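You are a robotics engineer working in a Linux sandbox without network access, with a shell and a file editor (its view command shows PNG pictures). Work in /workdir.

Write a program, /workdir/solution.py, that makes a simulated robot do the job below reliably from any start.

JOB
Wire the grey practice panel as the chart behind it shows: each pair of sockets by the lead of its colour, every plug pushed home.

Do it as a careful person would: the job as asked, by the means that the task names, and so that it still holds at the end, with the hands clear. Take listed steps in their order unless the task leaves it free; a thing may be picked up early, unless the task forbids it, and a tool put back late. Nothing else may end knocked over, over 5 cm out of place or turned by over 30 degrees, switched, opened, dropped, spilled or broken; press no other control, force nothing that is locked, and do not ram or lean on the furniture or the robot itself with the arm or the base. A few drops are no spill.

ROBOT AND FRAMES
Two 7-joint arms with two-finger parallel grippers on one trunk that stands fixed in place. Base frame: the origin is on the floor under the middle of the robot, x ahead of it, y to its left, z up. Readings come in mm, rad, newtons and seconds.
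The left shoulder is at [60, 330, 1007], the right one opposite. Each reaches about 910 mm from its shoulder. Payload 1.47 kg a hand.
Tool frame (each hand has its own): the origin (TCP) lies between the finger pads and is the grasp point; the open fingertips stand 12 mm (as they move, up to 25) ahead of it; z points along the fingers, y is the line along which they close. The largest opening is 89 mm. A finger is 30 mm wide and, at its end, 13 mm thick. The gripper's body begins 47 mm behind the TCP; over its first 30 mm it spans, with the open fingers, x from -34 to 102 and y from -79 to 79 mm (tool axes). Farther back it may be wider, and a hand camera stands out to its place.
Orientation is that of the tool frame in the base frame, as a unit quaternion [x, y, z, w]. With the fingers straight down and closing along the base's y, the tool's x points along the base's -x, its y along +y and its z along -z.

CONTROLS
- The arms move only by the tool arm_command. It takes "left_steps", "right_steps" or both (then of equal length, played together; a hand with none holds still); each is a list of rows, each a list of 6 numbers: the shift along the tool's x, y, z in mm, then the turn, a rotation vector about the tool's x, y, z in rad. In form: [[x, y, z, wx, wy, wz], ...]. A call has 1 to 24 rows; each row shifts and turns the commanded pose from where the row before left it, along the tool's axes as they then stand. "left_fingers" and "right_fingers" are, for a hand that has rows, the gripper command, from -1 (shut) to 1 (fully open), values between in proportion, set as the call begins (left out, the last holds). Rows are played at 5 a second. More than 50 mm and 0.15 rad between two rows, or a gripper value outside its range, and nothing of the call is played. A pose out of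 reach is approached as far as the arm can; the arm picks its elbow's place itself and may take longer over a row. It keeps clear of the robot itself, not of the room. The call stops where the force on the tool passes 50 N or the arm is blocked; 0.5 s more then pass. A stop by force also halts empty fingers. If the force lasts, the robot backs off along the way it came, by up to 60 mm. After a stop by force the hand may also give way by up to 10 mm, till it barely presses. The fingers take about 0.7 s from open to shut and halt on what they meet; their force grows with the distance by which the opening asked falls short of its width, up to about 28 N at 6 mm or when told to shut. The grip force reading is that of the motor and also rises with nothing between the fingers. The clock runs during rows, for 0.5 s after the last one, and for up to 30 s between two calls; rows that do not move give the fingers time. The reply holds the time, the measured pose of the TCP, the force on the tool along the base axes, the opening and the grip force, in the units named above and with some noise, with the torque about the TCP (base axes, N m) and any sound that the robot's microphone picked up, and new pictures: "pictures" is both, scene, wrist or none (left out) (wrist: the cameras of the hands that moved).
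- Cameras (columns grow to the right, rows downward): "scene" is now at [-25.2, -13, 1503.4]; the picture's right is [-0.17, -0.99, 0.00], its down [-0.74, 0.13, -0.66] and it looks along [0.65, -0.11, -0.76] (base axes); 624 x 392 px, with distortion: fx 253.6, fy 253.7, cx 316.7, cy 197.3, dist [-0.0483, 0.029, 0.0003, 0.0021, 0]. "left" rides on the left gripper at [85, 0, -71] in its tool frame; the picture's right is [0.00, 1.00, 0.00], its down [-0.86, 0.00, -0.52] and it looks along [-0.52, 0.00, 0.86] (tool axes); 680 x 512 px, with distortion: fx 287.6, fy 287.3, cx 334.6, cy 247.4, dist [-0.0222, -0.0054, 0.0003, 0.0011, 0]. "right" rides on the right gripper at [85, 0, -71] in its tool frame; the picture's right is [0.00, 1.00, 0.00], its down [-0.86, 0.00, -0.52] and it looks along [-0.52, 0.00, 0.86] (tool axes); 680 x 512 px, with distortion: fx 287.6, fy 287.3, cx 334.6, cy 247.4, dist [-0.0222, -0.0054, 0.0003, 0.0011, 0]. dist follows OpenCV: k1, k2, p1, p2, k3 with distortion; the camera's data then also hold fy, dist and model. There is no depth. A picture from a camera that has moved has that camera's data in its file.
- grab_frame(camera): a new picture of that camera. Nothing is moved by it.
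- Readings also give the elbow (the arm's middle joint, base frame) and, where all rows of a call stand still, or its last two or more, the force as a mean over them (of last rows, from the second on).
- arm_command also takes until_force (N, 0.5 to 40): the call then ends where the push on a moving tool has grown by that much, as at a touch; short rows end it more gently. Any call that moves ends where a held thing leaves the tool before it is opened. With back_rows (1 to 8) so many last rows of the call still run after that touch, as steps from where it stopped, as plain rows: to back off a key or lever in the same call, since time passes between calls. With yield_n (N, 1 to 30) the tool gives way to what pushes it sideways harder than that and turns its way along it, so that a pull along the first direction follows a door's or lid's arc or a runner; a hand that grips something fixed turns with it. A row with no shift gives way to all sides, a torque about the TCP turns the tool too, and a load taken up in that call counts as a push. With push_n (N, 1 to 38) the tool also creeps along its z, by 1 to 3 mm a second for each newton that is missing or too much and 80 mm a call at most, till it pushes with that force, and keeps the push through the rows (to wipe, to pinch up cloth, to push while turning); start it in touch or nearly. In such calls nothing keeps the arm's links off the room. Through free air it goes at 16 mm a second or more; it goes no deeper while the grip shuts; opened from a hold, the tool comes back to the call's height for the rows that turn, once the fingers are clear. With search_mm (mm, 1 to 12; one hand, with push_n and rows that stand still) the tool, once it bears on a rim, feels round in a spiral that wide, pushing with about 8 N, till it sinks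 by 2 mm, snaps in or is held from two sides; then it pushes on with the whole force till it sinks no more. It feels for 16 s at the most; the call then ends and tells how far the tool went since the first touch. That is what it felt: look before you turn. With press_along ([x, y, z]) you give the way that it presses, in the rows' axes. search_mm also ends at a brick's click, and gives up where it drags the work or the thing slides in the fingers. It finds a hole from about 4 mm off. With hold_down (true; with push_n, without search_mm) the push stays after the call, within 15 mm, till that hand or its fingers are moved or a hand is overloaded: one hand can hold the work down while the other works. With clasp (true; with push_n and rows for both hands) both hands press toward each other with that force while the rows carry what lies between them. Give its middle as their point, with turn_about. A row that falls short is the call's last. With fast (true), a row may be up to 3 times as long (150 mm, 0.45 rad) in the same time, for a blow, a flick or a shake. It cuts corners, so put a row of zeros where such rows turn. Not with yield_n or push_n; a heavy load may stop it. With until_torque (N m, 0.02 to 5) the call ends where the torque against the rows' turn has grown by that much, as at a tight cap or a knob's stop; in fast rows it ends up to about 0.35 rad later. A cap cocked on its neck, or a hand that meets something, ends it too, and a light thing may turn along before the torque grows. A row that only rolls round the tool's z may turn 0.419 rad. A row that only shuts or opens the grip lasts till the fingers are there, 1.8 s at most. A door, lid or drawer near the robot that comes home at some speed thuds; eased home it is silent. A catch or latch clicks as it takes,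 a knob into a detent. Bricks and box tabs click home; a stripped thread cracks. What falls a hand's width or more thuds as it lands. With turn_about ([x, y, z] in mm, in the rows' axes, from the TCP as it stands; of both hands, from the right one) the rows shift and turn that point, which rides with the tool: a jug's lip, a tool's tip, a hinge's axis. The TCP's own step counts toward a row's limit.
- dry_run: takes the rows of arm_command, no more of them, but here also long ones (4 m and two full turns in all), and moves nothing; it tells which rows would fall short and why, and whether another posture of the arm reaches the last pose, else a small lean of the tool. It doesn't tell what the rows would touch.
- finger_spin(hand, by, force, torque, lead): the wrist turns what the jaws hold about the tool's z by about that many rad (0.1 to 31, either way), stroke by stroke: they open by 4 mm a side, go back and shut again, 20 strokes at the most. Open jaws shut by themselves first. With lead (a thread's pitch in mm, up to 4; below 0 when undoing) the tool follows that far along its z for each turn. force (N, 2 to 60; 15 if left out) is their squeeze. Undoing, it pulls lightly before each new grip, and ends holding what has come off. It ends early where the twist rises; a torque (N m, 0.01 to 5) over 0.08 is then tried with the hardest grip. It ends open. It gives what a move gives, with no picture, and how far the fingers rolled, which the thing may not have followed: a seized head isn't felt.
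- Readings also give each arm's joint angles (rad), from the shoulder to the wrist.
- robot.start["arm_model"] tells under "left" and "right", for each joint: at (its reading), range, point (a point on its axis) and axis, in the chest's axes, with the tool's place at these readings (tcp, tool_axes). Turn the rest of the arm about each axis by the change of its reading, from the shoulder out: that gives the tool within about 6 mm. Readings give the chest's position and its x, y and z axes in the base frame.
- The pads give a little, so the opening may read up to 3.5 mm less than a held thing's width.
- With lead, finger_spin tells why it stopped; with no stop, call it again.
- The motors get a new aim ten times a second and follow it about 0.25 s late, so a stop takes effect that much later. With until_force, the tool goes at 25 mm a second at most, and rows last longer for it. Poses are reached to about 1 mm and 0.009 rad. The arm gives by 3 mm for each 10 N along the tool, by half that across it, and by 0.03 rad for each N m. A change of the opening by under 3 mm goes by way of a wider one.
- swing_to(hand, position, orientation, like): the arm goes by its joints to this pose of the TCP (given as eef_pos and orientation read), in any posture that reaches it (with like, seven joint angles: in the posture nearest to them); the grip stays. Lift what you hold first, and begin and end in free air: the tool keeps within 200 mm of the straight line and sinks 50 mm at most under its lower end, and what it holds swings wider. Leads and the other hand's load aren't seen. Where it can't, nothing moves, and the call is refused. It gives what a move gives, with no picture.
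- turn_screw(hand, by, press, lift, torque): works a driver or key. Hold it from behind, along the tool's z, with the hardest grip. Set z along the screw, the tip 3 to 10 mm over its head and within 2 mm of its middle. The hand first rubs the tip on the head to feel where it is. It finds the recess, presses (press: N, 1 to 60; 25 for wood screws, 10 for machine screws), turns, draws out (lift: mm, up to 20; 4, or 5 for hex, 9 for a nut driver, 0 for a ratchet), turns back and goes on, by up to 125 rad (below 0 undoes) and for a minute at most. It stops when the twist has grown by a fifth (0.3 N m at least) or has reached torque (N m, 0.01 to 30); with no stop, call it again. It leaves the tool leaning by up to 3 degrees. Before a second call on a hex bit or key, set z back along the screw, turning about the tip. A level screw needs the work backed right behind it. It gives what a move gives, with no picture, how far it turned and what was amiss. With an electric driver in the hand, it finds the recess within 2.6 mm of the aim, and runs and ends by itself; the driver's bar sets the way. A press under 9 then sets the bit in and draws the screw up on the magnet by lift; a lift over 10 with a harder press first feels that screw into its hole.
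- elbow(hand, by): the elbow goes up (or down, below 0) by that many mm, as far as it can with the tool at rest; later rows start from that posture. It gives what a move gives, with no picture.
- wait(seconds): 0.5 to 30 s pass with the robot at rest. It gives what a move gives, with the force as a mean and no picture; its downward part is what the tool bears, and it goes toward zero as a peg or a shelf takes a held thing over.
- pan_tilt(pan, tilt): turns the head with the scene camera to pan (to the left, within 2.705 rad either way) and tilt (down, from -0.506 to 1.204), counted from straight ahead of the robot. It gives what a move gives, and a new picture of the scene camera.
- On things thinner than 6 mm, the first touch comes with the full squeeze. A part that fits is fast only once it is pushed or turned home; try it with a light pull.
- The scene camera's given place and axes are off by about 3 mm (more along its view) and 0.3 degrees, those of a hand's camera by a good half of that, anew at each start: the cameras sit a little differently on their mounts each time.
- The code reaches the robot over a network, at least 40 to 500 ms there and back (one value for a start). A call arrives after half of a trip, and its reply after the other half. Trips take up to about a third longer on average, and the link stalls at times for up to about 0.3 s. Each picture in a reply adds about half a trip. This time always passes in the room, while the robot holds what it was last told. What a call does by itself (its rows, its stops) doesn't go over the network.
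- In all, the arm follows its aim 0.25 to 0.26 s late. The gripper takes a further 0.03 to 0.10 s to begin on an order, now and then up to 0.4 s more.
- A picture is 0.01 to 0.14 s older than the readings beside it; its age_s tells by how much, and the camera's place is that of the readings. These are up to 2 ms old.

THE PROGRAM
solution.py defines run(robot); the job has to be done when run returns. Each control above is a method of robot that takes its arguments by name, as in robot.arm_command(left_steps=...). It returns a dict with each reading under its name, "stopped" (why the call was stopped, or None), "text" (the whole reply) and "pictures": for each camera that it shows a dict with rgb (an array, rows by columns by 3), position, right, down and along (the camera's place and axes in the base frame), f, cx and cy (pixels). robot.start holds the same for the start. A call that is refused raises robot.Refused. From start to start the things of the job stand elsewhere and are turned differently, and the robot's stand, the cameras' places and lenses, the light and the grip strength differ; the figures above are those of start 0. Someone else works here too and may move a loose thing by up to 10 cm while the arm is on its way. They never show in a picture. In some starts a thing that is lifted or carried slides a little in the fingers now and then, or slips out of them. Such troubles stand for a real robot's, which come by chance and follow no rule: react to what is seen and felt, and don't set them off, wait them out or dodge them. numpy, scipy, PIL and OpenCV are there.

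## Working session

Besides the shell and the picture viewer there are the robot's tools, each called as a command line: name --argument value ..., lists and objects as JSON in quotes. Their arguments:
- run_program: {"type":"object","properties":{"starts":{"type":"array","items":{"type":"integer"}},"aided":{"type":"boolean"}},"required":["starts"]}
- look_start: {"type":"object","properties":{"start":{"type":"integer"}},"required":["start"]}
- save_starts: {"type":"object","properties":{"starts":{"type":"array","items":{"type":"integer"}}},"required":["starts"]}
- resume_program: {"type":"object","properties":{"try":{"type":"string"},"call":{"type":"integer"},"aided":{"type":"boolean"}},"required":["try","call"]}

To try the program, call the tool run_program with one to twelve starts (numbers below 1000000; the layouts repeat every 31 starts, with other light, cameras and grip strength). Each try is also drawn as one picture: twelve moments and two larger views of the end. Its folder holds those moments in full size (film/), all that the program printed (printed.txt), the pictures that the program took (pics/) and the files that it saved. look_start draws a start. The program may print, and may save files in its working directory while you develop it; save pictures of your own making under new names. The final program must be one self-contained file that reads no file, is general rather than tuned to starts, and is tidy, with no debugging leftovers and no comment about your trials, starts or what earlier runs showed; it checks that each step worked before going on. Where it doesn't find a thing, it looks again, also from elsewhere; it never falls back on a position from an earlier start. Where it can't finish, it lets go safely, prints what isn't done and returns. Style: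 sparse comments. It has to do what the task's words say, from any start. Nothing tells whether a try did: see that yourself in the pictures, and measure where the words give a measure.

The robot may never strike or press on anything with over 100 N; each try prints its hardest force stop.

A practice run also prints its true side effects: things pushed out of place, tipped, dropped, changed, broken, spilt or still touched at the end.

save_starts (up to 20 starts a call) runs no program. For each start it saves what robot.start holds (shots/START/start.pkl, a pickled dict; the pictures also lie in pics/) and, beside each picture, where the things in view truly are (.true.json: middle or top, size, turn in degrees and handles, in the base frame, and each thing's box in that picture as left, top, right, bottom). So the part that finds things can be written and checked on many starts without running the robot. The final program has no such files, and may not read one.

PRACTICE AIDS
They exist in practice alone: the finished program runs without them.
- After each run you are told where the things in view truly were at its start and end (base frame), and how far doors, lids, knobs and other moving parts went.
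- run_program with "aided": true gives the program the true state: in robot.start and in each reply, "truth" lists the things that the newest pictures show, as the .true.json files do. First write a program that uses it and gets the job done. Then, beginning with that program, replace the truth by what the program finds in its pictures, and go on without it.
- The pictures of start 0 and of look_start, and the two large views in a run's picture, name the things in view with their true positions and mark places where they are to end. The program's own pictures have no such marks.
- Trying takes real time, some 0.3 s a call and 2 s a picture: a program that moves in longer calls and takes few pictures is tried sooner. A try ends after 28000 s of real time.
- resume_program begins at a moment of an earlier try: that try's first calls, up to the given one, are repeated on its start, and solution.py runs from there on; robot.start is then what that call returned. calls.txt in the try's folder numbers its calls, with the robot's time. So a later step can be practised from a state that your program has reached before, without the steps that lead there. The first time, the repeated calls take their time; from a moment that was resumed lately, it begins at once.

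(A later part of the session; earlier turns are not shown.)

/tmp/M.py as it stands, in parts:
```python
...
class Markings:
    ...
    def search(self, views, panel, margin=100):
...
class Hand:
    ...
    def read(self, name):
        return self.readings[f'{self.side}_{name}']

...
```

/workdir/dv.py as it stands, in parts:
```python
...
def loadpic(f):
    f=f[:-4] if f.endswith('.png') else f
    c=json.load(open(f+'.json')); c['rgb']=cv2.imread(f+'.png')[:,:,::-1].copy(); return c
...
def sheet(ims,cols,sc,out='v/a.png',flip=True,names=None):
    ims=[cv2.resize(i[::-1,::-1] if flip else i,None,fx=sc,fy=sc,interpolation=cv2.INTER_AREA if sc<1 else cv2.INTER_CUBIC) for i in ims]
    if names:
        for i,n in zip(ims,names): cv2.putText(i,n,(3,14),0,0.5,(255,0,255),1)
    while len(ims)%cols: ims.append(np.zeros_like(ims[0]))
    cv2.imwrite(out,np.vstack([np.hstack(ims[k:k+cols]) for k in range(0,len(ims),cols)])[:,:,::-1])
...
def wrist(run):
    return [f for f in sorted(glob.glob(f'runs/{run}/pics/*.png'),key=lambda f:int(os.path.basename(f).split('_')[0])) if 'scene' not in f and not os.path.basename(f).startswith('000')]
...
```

View /workdir/v/a.png

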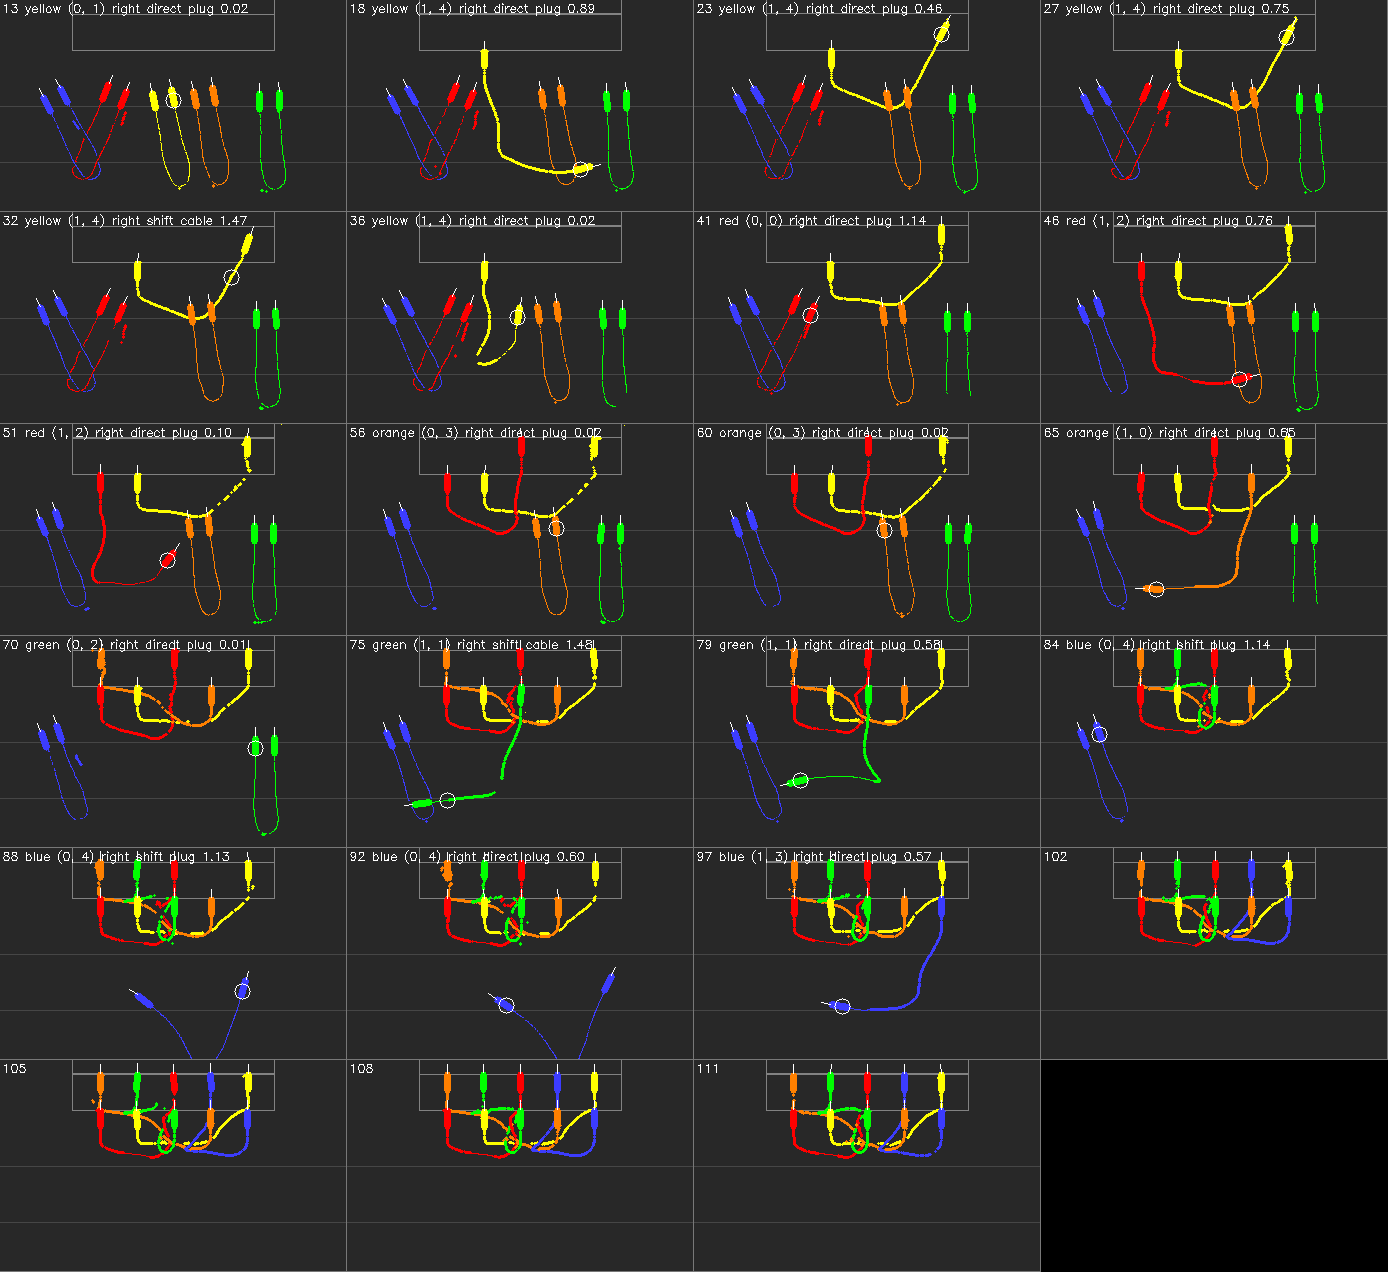

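```bash
cd /workdir && cat > fl.py <<'E'
import sys,glob,re
# notes of each failed move
for d in sorted(glob.glob(f'runs/{sys.argv[1]}_*'),key=lambda d:int(d.split('start')[1])):
    if len(sys.argv)>2 and d.split('start')[1] not in sys.argv[2:]: continue
    L=open(d+'/notes.txt').read().split('\n'); cur=[]
    for l in L:
        if 'MOVE' in l: cur=[]
        cur.append(l)
        if 'FAILED' in l:
            print('---',d[9:]); n=0
            for m in cur[:-1]:
                if ' dry ' in m or 'dangle' in m or 'spot' in m or 'side' in m: continue
                if ' mv ' in m and not re.search('stopped|heard|left the|slip',m): continue
                if 'push' in m or 'STOP' in m or ' 13.00 ' in m:
                    n+=1
                    if n>2: continue
                m=re.sub(r"\{'until_force': ([0-9.]*)\}",r'uf\1',m); m=re.sub(r'stopped in row (\d+) \(\w+ hand\): the force on the tool changed.*',r'STOP r\1',m); m=re.sub(r'\[\d+ t\d+ p(\d+)\]',r'p\1',m); m=re.sub(' +',' ',m)
                print(m[:170])
E
python3 fl.py 014
```

```text
--- start0
p18 MOVE yellow (1, 4) right direct plug 0.89 [-212.1 -106.6 6.5] yaw -77 []
p19 closer [-0. 0.2 0. ] turn -0.18 pitch 0.00 cost 0.73 0.72 entry [12. -0. 1.] exit [12. -0. 2.] z 769.00 0.85
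p19 width 12.90
p20 hold [-6. 0.2 0.3] tilt 0.81 score 0.74 rims 117 [ 0.2 -1.2 0. ]
p20 mv r [ 698.1 -283.8 859.5] 0 err [-18.4 1.4 -0.1] 0.3 F [-1.6 -0.7 0.1] w 12.90 13.00 STOP r14
p20 push 4.39 [18.6 1.4 -0.1]
--- start0
p23 MOVE yellow (1, 4) right direct plug 0.46 [ 28.5 -131.7 78. ] yaw -25 []
p24 closer [-1.6 0.6 -0.9] turn 0.48 pitch 19.94 cost 0.32 0.73 entry [-24. -0. 0.] exit [-54. -0. 1.] z 835.62 0.87
p24 mv r [ 665.2 -279.7 835.6] -24 err [-21.5 10.1 1.1] -0.1 F [ 1.4 -0.7 3. ] w 20.00 uf4.0 STOP r3
--- start0
p27 MOVE yellow (1, 4) right direct plug 0.75 [ 23.4 -129. 84.4] yaw -25 []
p28 closer [ 1. -0.6 -1.2] turn -0.19 pitch 0.81 cost 0.00 0.00 entry [0. 0. 0.] exit [0. 0. 1.] z 842.65 0.82
p28 width 13.00
p29 hold [-2. 0.3 -0.1] tilt -1.34 score 0.74 rims 118 [ 0. -1.6 -0. ]
p29 mv r [ 701.8 -284.7 857.3] 1 err [-22.2 0.6 -4.3] -0.0 F [0.5 0.1 0.8] w 13.00 13.00 STOP r12
p29 push 8.16 [14.8 1. -4.3]
--- start0
p46 MOVE red (1, 2) right direct plug 0.76 [-209.4 -44.1 9.2] yaw -73 []
p47 closer [-0.1 0.1 -0.2] turn 0.16 pitch -4.43 cost 0.58 0.15 entry [0. 0. 0.] exit [0. 0. 1.] z 770.08 0.84
p47 width 12.90
p48 hold [4. 0.2 0.9] tilt 1.75 score 0.71 rims 139 [ 0.5 -1.1 0. ]
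p48 mv r [ 705.2 -154.2 858.8] 3 err [-30. -1.5 -1. ] 0.2 F [-2.2 0.4 -0.7] w 12.90 13.00 STOP r8
p48 push 16.03 [ 7. -0. -1.]
p48 mv r [ 486.2 -152.3 768.3] 0 err [ 0.8 -1.4 -0.3] 0.0 F [0.9 0.2 2.9] w 12.90 uf4.0 STOP r3
--- start0
p56 MOVE orange (0, 3) right direct plug 0.02 [-97.2 -64. 6.5] yaw 10 [(-185, -66), (-145, 148), (-154, -39)]
p57 closer [-0. -0.1 0. ] turn 0.03 pitch 0.00 cost 0.00 0.00 entry [0. 0. 0.] exit [-20. -0. 1.] z 766.00 0.94
p57 mv r [ 553.7 -225. 766. ] 10 err [-0.4 -0.1 -0.7] -0.0 F [-1.3 0.4 2.8] w 19.90 uf4.0 STOP r4
p57 width 12.80
p57 mv r [ 495. -14.7 1112. ] 3 err [ 57. -210.9 -346.6] 6.8 F [ 0.9 -1.1 0. ] w 12.80 uf4.0 STOP r1
--- start3
p28 MOVE red (1, 2) right direct plug 1.68 [-221.4 -17.3 14. ] yaw -63 []
p29 closer [ 0.5 0. -1. ] turn -0.77 pitch -18.86 cost 1.25 1.16 entry [28. 0. 1.] exit [28. 0. 2.] z 772.51 0.76
p29 width 12.90
p30 hold [-2. -0.1 0.1] tilt -1.81 score -0.16 rims 145 [ 0.7 -0.3 0. ]
p30 mv r [ 438.5 -112.4 767.5] -1 err [0. 1.2 8. ] -0.0 F [-0.1 0.3 0.1] w 12.70 uf4.0 STOP r3
--- start3
p48 MOVE green (0, 2) right direct plug 0.03 [-161.1 -108.8 6.5] yaw 13 [(-186, -140), (-145, 215), (-155, 26)]
p49 closer [ 0.1 -0. 0. ] turn -0.10 pitch 0.00 cost 0.00 0.00 entry [0. 0. 0.] exit [0. 0. 1.] z 766.00 0.83
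p49 mv r [ 428.2 -266.7 766. ] 13 err [ 0.2 -0. -0.8] -0.2 F [-0.3 -0.2 0.5] w 20.10 uf4.0 STOP r4
p49 width 12.90
p50 hold [-1.6 -0.1 0.4] tilt 0.50 score -0.02 rims 24 [ 1. -0.7 0. ]
--- start3
p53 MOVE green (0, 2) right direct plug 0.02 [-154.5 -17.8 7.3] yaw -8 [(-185, 19), (-144, 215), (-154, 26)]
p54 closer [0.2 0. 0.1] turn -0.28 pitch 10.44 cost 0.00 0.00 entry [0. 0. 0.] exit [0. 0. 1.] z 768.30 0.80
p54 mv r [ 432. -175.4 768.3] -8 err [-1. -0.8 -1. ] -0.3 F [-0.1 0.2 0. ] w 20.10 uf4.0 STOP r4
p54 width 12.80
p55 hold [ 3.1 -0.1 0.3] tilt 1.35 score 0.09 rims 21 [ 1.2 -0.7 0. ]
--- start3
p58 MOVE green (0, 2) right direct plug 0.01 [-150.6 -61.5 6.5] yaw -7 [(-185, 12), (-145, 214), (-154, 26)]
p59 closer [0.2 0. 0. ] turn -0.15 pitch 0.00 cost 0.00 0.00 entry [0. 0. 0.] exit [0. 0. 1.] z 766.00 0.84
p59 width 12.70
p60 hold [-0. -0.1 0.1] tilt 2.64 score 0.12 rims 24 [ 1.2 -0.9 0. ]
p60 mv r [ 436.5 -170.8 766.2] -1 err [-0.4 -1.3 -0.2] -0.0 F [0.7 0.2 0.3] w 12.70 uf4.0 STOP r3
--- start4
p23 MOVE red (0, 0) left direct plug 0.08 [-89.2 106.4 6.5] yaw 17 [(-186, 91), (-145, -83), (-155, 105)]
p24 closer [0.1 0.2 0. ] turn 0.01 pitch 0.00 cost 0.00 0.00 entry [0. 0. 0.] exit [0. 0. 1.] z 766.00 0.91
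p24 mv l [520.8 107.1 766. ] 17 err [ 1.3 -0.6 8.1] 0.5 F [-0.2 -0.4 -0.9] w 20.00 uf4.0 STOP r3
--- start6
p13 MOVE yellow (0, 1) left direct plug 0.35 [-91.3 20. 6.5] yaw 24 [(-186, -21), (-144, -148), (-155, 39)]
p14 closer [-0.2 0. 0. ] turn -0.39 pitch 0.00 cost 0.00 0.00 entry [0. 0. 0.] exit [0. 0. 1.] z 766.00 0.85
p14 width 13.10
p15 hold [2.8 0.1 0.6] tilt 3.28 score 0.53 rims 77 [ 0.4 0.1 -0. ]
p15 mv l [553.4 136.8 789.8] 3 err [-30.6 -3.1 -0.9] -0.1 F [-1.9 0.2 0.6] w 13.10 13.00 STOP r8
p15 push 16.70 [ 6.3 -1.6 -0.9]
p15 mv l [383. 98.2 766. ] 3 err [ 4.4 -0.9 -0.1] 0.1 F [-1. 1.7 3.2] w 13.10 uf4.0 STOP r3
--- start6
p65 MOVE green (1, 1) left direct plug 0.41 [-222.7 176.5 12.5] yaw 67 []
p66 closer [ 0.1 0.4 -0.3] turn 0.51 pitch -16.90 cost 0.15 0.85 entry [ 0. 0. 20.2] exit [ 0. 0. 21.2] z 772.28 0.74
--- start9
p57 MOVE blue (0, 4) right direct plug 0.08 [-108.1 13.9 6.5] yaw -15 [(-186, 21), (-144, 82), (-155, -105)]
p58 closer [0.4 0.2 0. ] turn -0.04 pitch 0.00 cost 0.00 0.11 entry [-4. -0. 4.] exit [-24. -0. 5.] z 766.00 0.83
p58 width 12.60
p58 mv r [ 429.3 -18.5 1112. ] 1 err [ 15.9 -62.5 -278.9] -16.4 F [ 0. 0.8 -0.1] w 12.60 uf4.0 STOP r5
p58 mv r [445.2 -81. 766. ] -15 err [ 0. -0.3 0.1] 0.0 F [-0.3 0.4 -0.7] w 12.60 uf4.0 STOP r2
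--- start12
p28 MOVE red (1, 2) right direct plug 1.41 [-222.6 -51.4 13.3] yaw -58 []
p29 closer [ 0. 0. -0.4] turn -0.07 pitch -20.55 cost 1.25 1.25 entry [ 0. 0. 21.6] exit [ 0. 0. 22.6] z 772.67 0.83
p29 width 12.70
p30 hold [0.6 0.4 0.2] tilt 0.72 score 0.71 rims 137 [ 0.4 -0.3 0. ]
p30 mv r [688.2 -80.8 858. ] 1 err [-7.4 2.6 -2.2] 0.3 F [0.4 0.5 2.3] w 12.70 13.00 STOP r19
p30 push -6.69 [29.7 2.8 -2.2]
p30 mv r [478.1 -75. 767.5] 1 err [ 0.5 3. 23.2] 0.0 F [ 1.1 -0.5 1.9] w 12.70 uf4.0 STOP r3
--- start14
p18 MOVE orange (1, 0) left direct plug 0.34 [-211.3 105.4 6.5] yaw 96 []
p19 closer [-0.1 0. 0. ] turn 0.08 pitch 0.00 cost 0.15 0.15 entry [0. 0. 0.] exit [0. 0. 1.] z 769.00 0.86
p19 width 12.80
p20 hold [-0.9 -0.1 0.3] tilt 0.35 score 0.36 rims 114 [0.5 0.4 0. ]
p20 mv l [691.8 166.5 860.1] -0 err [-27. -1.1 -1.7] -0.3 F [-1.6 -1.5 -0.6] w 12.80 13.00 STOP r10
p20 push 13.01 [10. -1.4 -1.7]
--- start15
p13 MOVE yellow (0, 1) left direct plug 0.05 [-124.6 -24.4 6.5] yaw -26 [(-191, 43), (-145, -148), (-155, 39)]
p14 closer [-0.2 0. 0. ] turn -0.36 pitch 0.00 cost 0.00 0.00 entry [0. 0. 0.] exit [0. 0. 1.] z 766.00 0.83
p14 mv l [493.5 15.5 766. ] -27 err [0.1 0.8 9.7] -0.1 F [0.8 0.1 0.5] w 19.90 uf4.0 STOP r2
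--- start15
p17 MOVE yellow (0, 1) left direct plug 0.06 [-110.1 -3. 6.5] yaw -29 [(-192, 50), (-144, -149), (-155, 39)]
p18 closer [-0. -0. 0.] turn -0.16 pitch 0.00 cost 0.00 0.00 entry [0. 0. 0.] exit [0. 0. 1.] z 766.00 0.87
p18 mv l [506.3 38.2 766. ] -29 err [ 1.4 -0.8 8.1] 0.3 F [-0.2 0.6 -0.4] w 19.80 uf4.0 STOP r2
--- start15
p36 MOVE red (1, 2) right direct plug 0.93 [-209.7 -46.9 9.3] yaw -102 []
p37 closer [-0.3 0.1 0.5] turn -0.22 pitch 1.67 cost 0.54 1.25 entry [ 0. 0. 15.4] exit [ 0. 0. 16.4] z 769.43 0.78
--- start15
p40 MOVE red (1, 2) right direct plug 1.51 [-209.7 -46.3 10.5] yaw -102 []
p41 closer [ 0.1 0. -0. ] turn -0.13 pitch 0.76 cost 0.47 1.14 entry [-16. -0. 0.3] exit [-16. -0. 1.3] z 769.94 0.87
--- start18
p18 MOVE red (1, 2) left shift plug 2.08 [-219.9 -56.5 19.1] yaw -66 []
p19 closer [ 0. -0.1 0.1] turn -0.49 pitch -25.00 cost 0.53 0.87 entry [24. -0. 0.] exit [24. -0. 1.] z 776.87 0.79
p19 width 12.80
p19 mv l [472.1 67.3 858. ] -2 err [-64.5 -60.9 -79.8] -64.4 F [-0.5 -0.6 0.9] w 12.80 uf4.0 STOP r2
p19 mv l [407.6 6.4 776.9] -67 err [0. 0. 1.3] 0.0 F [ 0. 0.1 -0.1] w 12.80 uf4.0 STOP r1
--- start18
p32 MOVE yellow (1, 4) right direct plug 0.44 [-224.6 -113. 6.7] yaw -101 []
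p33 closer [-1. 0.5 2.5] turn 0.93 pitch 0.64 cost 0.15 1.25 entry [ 0. 0. 14.5] exit [ 0. 0. 15.5] z 769.17 0.71
--- start25
p28 MOVE yellow (1, 4) right direct plug 1.07 [-222.9 -115. 11.7] yaw -76 []
p29 closer [-0.3 0. 0.5] turn 0.31 pitch -18.12 cost 0.92 1.09 entry [24. -0. 1.] exit [24. -0. 2.] z 772.43 0.84
p29 width 13.20
p30 hold [-2.2 -0.1 0.4] tilt -2.66 score -0.21 rims 91 [-0. -1. 0.]
p30 mv r [427.2 -92.5 768.1] -4 err [-2.2 0.6 10.3] -0.1 F [ 1.1 -0.7 0.4] w 12.90 uf4.0 STOP r3
--- start29
p13 MOVE red (0, 0) left direct plug 0.02 [-113.9 55. 6.5] yaw 12 [(-185, 51), (-144, -83), (-154, 105)]
p14 closer [-0. 0. 0.] turn 0.06 pitch 0.00 cost 0.00 0.00 entry [0. 0. 0.] exit [0. 0. 1.] z 766.00 0.91
p14 mv l [503.5 38.2 766. ] 12 err [-0.3 0.3 10.9] -0.4 F [ 0.3 1.5 -1.2] w 20.00 uf4.0 STOP r2
--- start29
p17 MOVE red (0, 0) left direct plug 0.03 [-122.9 30.5 6.5] yaw 16 [(-186, 32), (-145, -82), (-155, 105)]
p18 closer [-0.1 0.2 0. ] turn 0.02 pitch 0.00 cost 0.00 0.00 entry [0. 0. 0.] exit [0. 0. 1.] z 766.00 0.90
p18 mv l [495.1 13. 766. ] 16 err [-0.8 -0.7 10.9] -0.1 F [-0.5 -0.2 2.5] w 19.80 uf4.0 STOP r2
--- start29
p21 MOVE red (0, 0) left direct plug 0.73 [-122.7 30.3 6.5] yaw 16 [(-186, 35), (-145, -83), (-154, 105)]
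p22 closer [-0.1 0.1 0. ] turn 0.00 pitch 0.00 cost 0.00 0.00 entry [0. 0. 0.] exit [0. 0. 1.] z 766.00 0.93
p22 mv l [495.1 13. 766. ] 16 err [-0.7 0.1 11.3] 0.2 F [ 1. -0.4 0. ] w 19.60 uf4.0 STOP r2
--- start29
p25 MOVE red (0, 0) left direct plug 0.72 [-115.5 55.8 6.5] yaw 9 [(-185, 49), (-144, -82), (-154, 105)]
p26 closer [0. 0.1 0. ] turn -0.18 pitch 0.00 cost 0.00 0.15 entry [0. 0. 0.] exit [0. 0. 1.] z 766.00 0.91
p26 mv l [502.4 38.4 766. ] 9 err [-0.1 0.5 10.6] -0.2 F [0.1 0.6 1.2] w 20.00 uf4.0 STOP r2
--- start29
p52 MOVE yellow (1, 4) right direct plug 0.20 [-208.9 -87.3 6.5] yaw -102 []
p53 closer [-0. 0.2 0. ] turn -0.30 pitch 0.00 cost 0.00 0.00 entry [0. 0. 0.] exit [-20. 0. 1.] z 766.00 0.82
p53 mv r [ 411.8 -107.5 766. ] -102 err [-0.6 0. 1.8] 0.0 F [ 0.1 -0.2 3.5] w 19.70 uf4.0 STOP r4
p53 width 12.70
p53 mv r [ 642.1 -147.8 879.3] 1 err [-230.1 40.1 -111.6] -103.2 F [-0.8 -0.9 4.3] w 12.70 uf4.0 STOP r2
p53 mv r [ 412. -107.7 766. ] -102 err [ 0. -0.2 1.7] 0.0 F [ 0.2 -0.1 1. ] w 12.70 uf4.0 STOP r1
--- start29
p56 MOVE yellow (1, 4) right direct plug 0.91 [-208.3 -88.6 6.5] yaw -106 []
p57 closer [0.1 0.2 0. ] turn 0.17 pitch 0.00 cost 0.00 0.00 entry [0. 0. 0.] exit [-25. -0. 1.] z 766.00 0.88
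p57 mv r [ 411.7 -108.3 766. ] -106 err [1.1 0.3 2.3] 0.2 F [-1.1 -0.5 4.2] w 20.30 uf4.0 STOP r4
p57 width 12.90
p57 mv r [ 641.2 -148. 879.9] 1 err [-228.8 40.2 -111.5] -106.9 F [ 0.6 -0.4 2.9] w 12.90 uf4.5 STOP r2
p57 mv r [ 412.4 -107.8 766. ] -106 err [-0.1 0.1 2.2] -0.0 F [ 1.2 -1.2 1.7] w 12.90 uf4.0 STOP r1
```

```bash
cd /workdir && cat > crop.py <<'E'
import sys
from dv import *
# crop.py cols scale x0 x1 y0 y1 run:p ...
cols,sc=int(sys.argv[1]),float(sys.argv[2]); x0,x1,y0,y1=map(int,sys.argv[3:7]); ims=[];names=[]
for a in sys.argv[7:]:
    r,p=a.split(':'); b,s=r.split('_'); im=loadpic(wrist(f'{b}_start{s}')[int(p)-1])['rgb'][::-1,::-1]; ims.append(im[y0:y1,x0:x1].copy()); names.append(a)
sheet(ims,cols,sc,flip=False,names=names)
E
python3 crop.py 5 1.5 255 435 150 370 014_3:29 014_3:30 014_3:50 014_3:55 014_3:60 014_6:15 014_14:20 014_0:48 014_0:20 014_0:15 014_25:29 014_25:30 014_15:37 014_18:33 014_6:66
```

```text
(no output)
```

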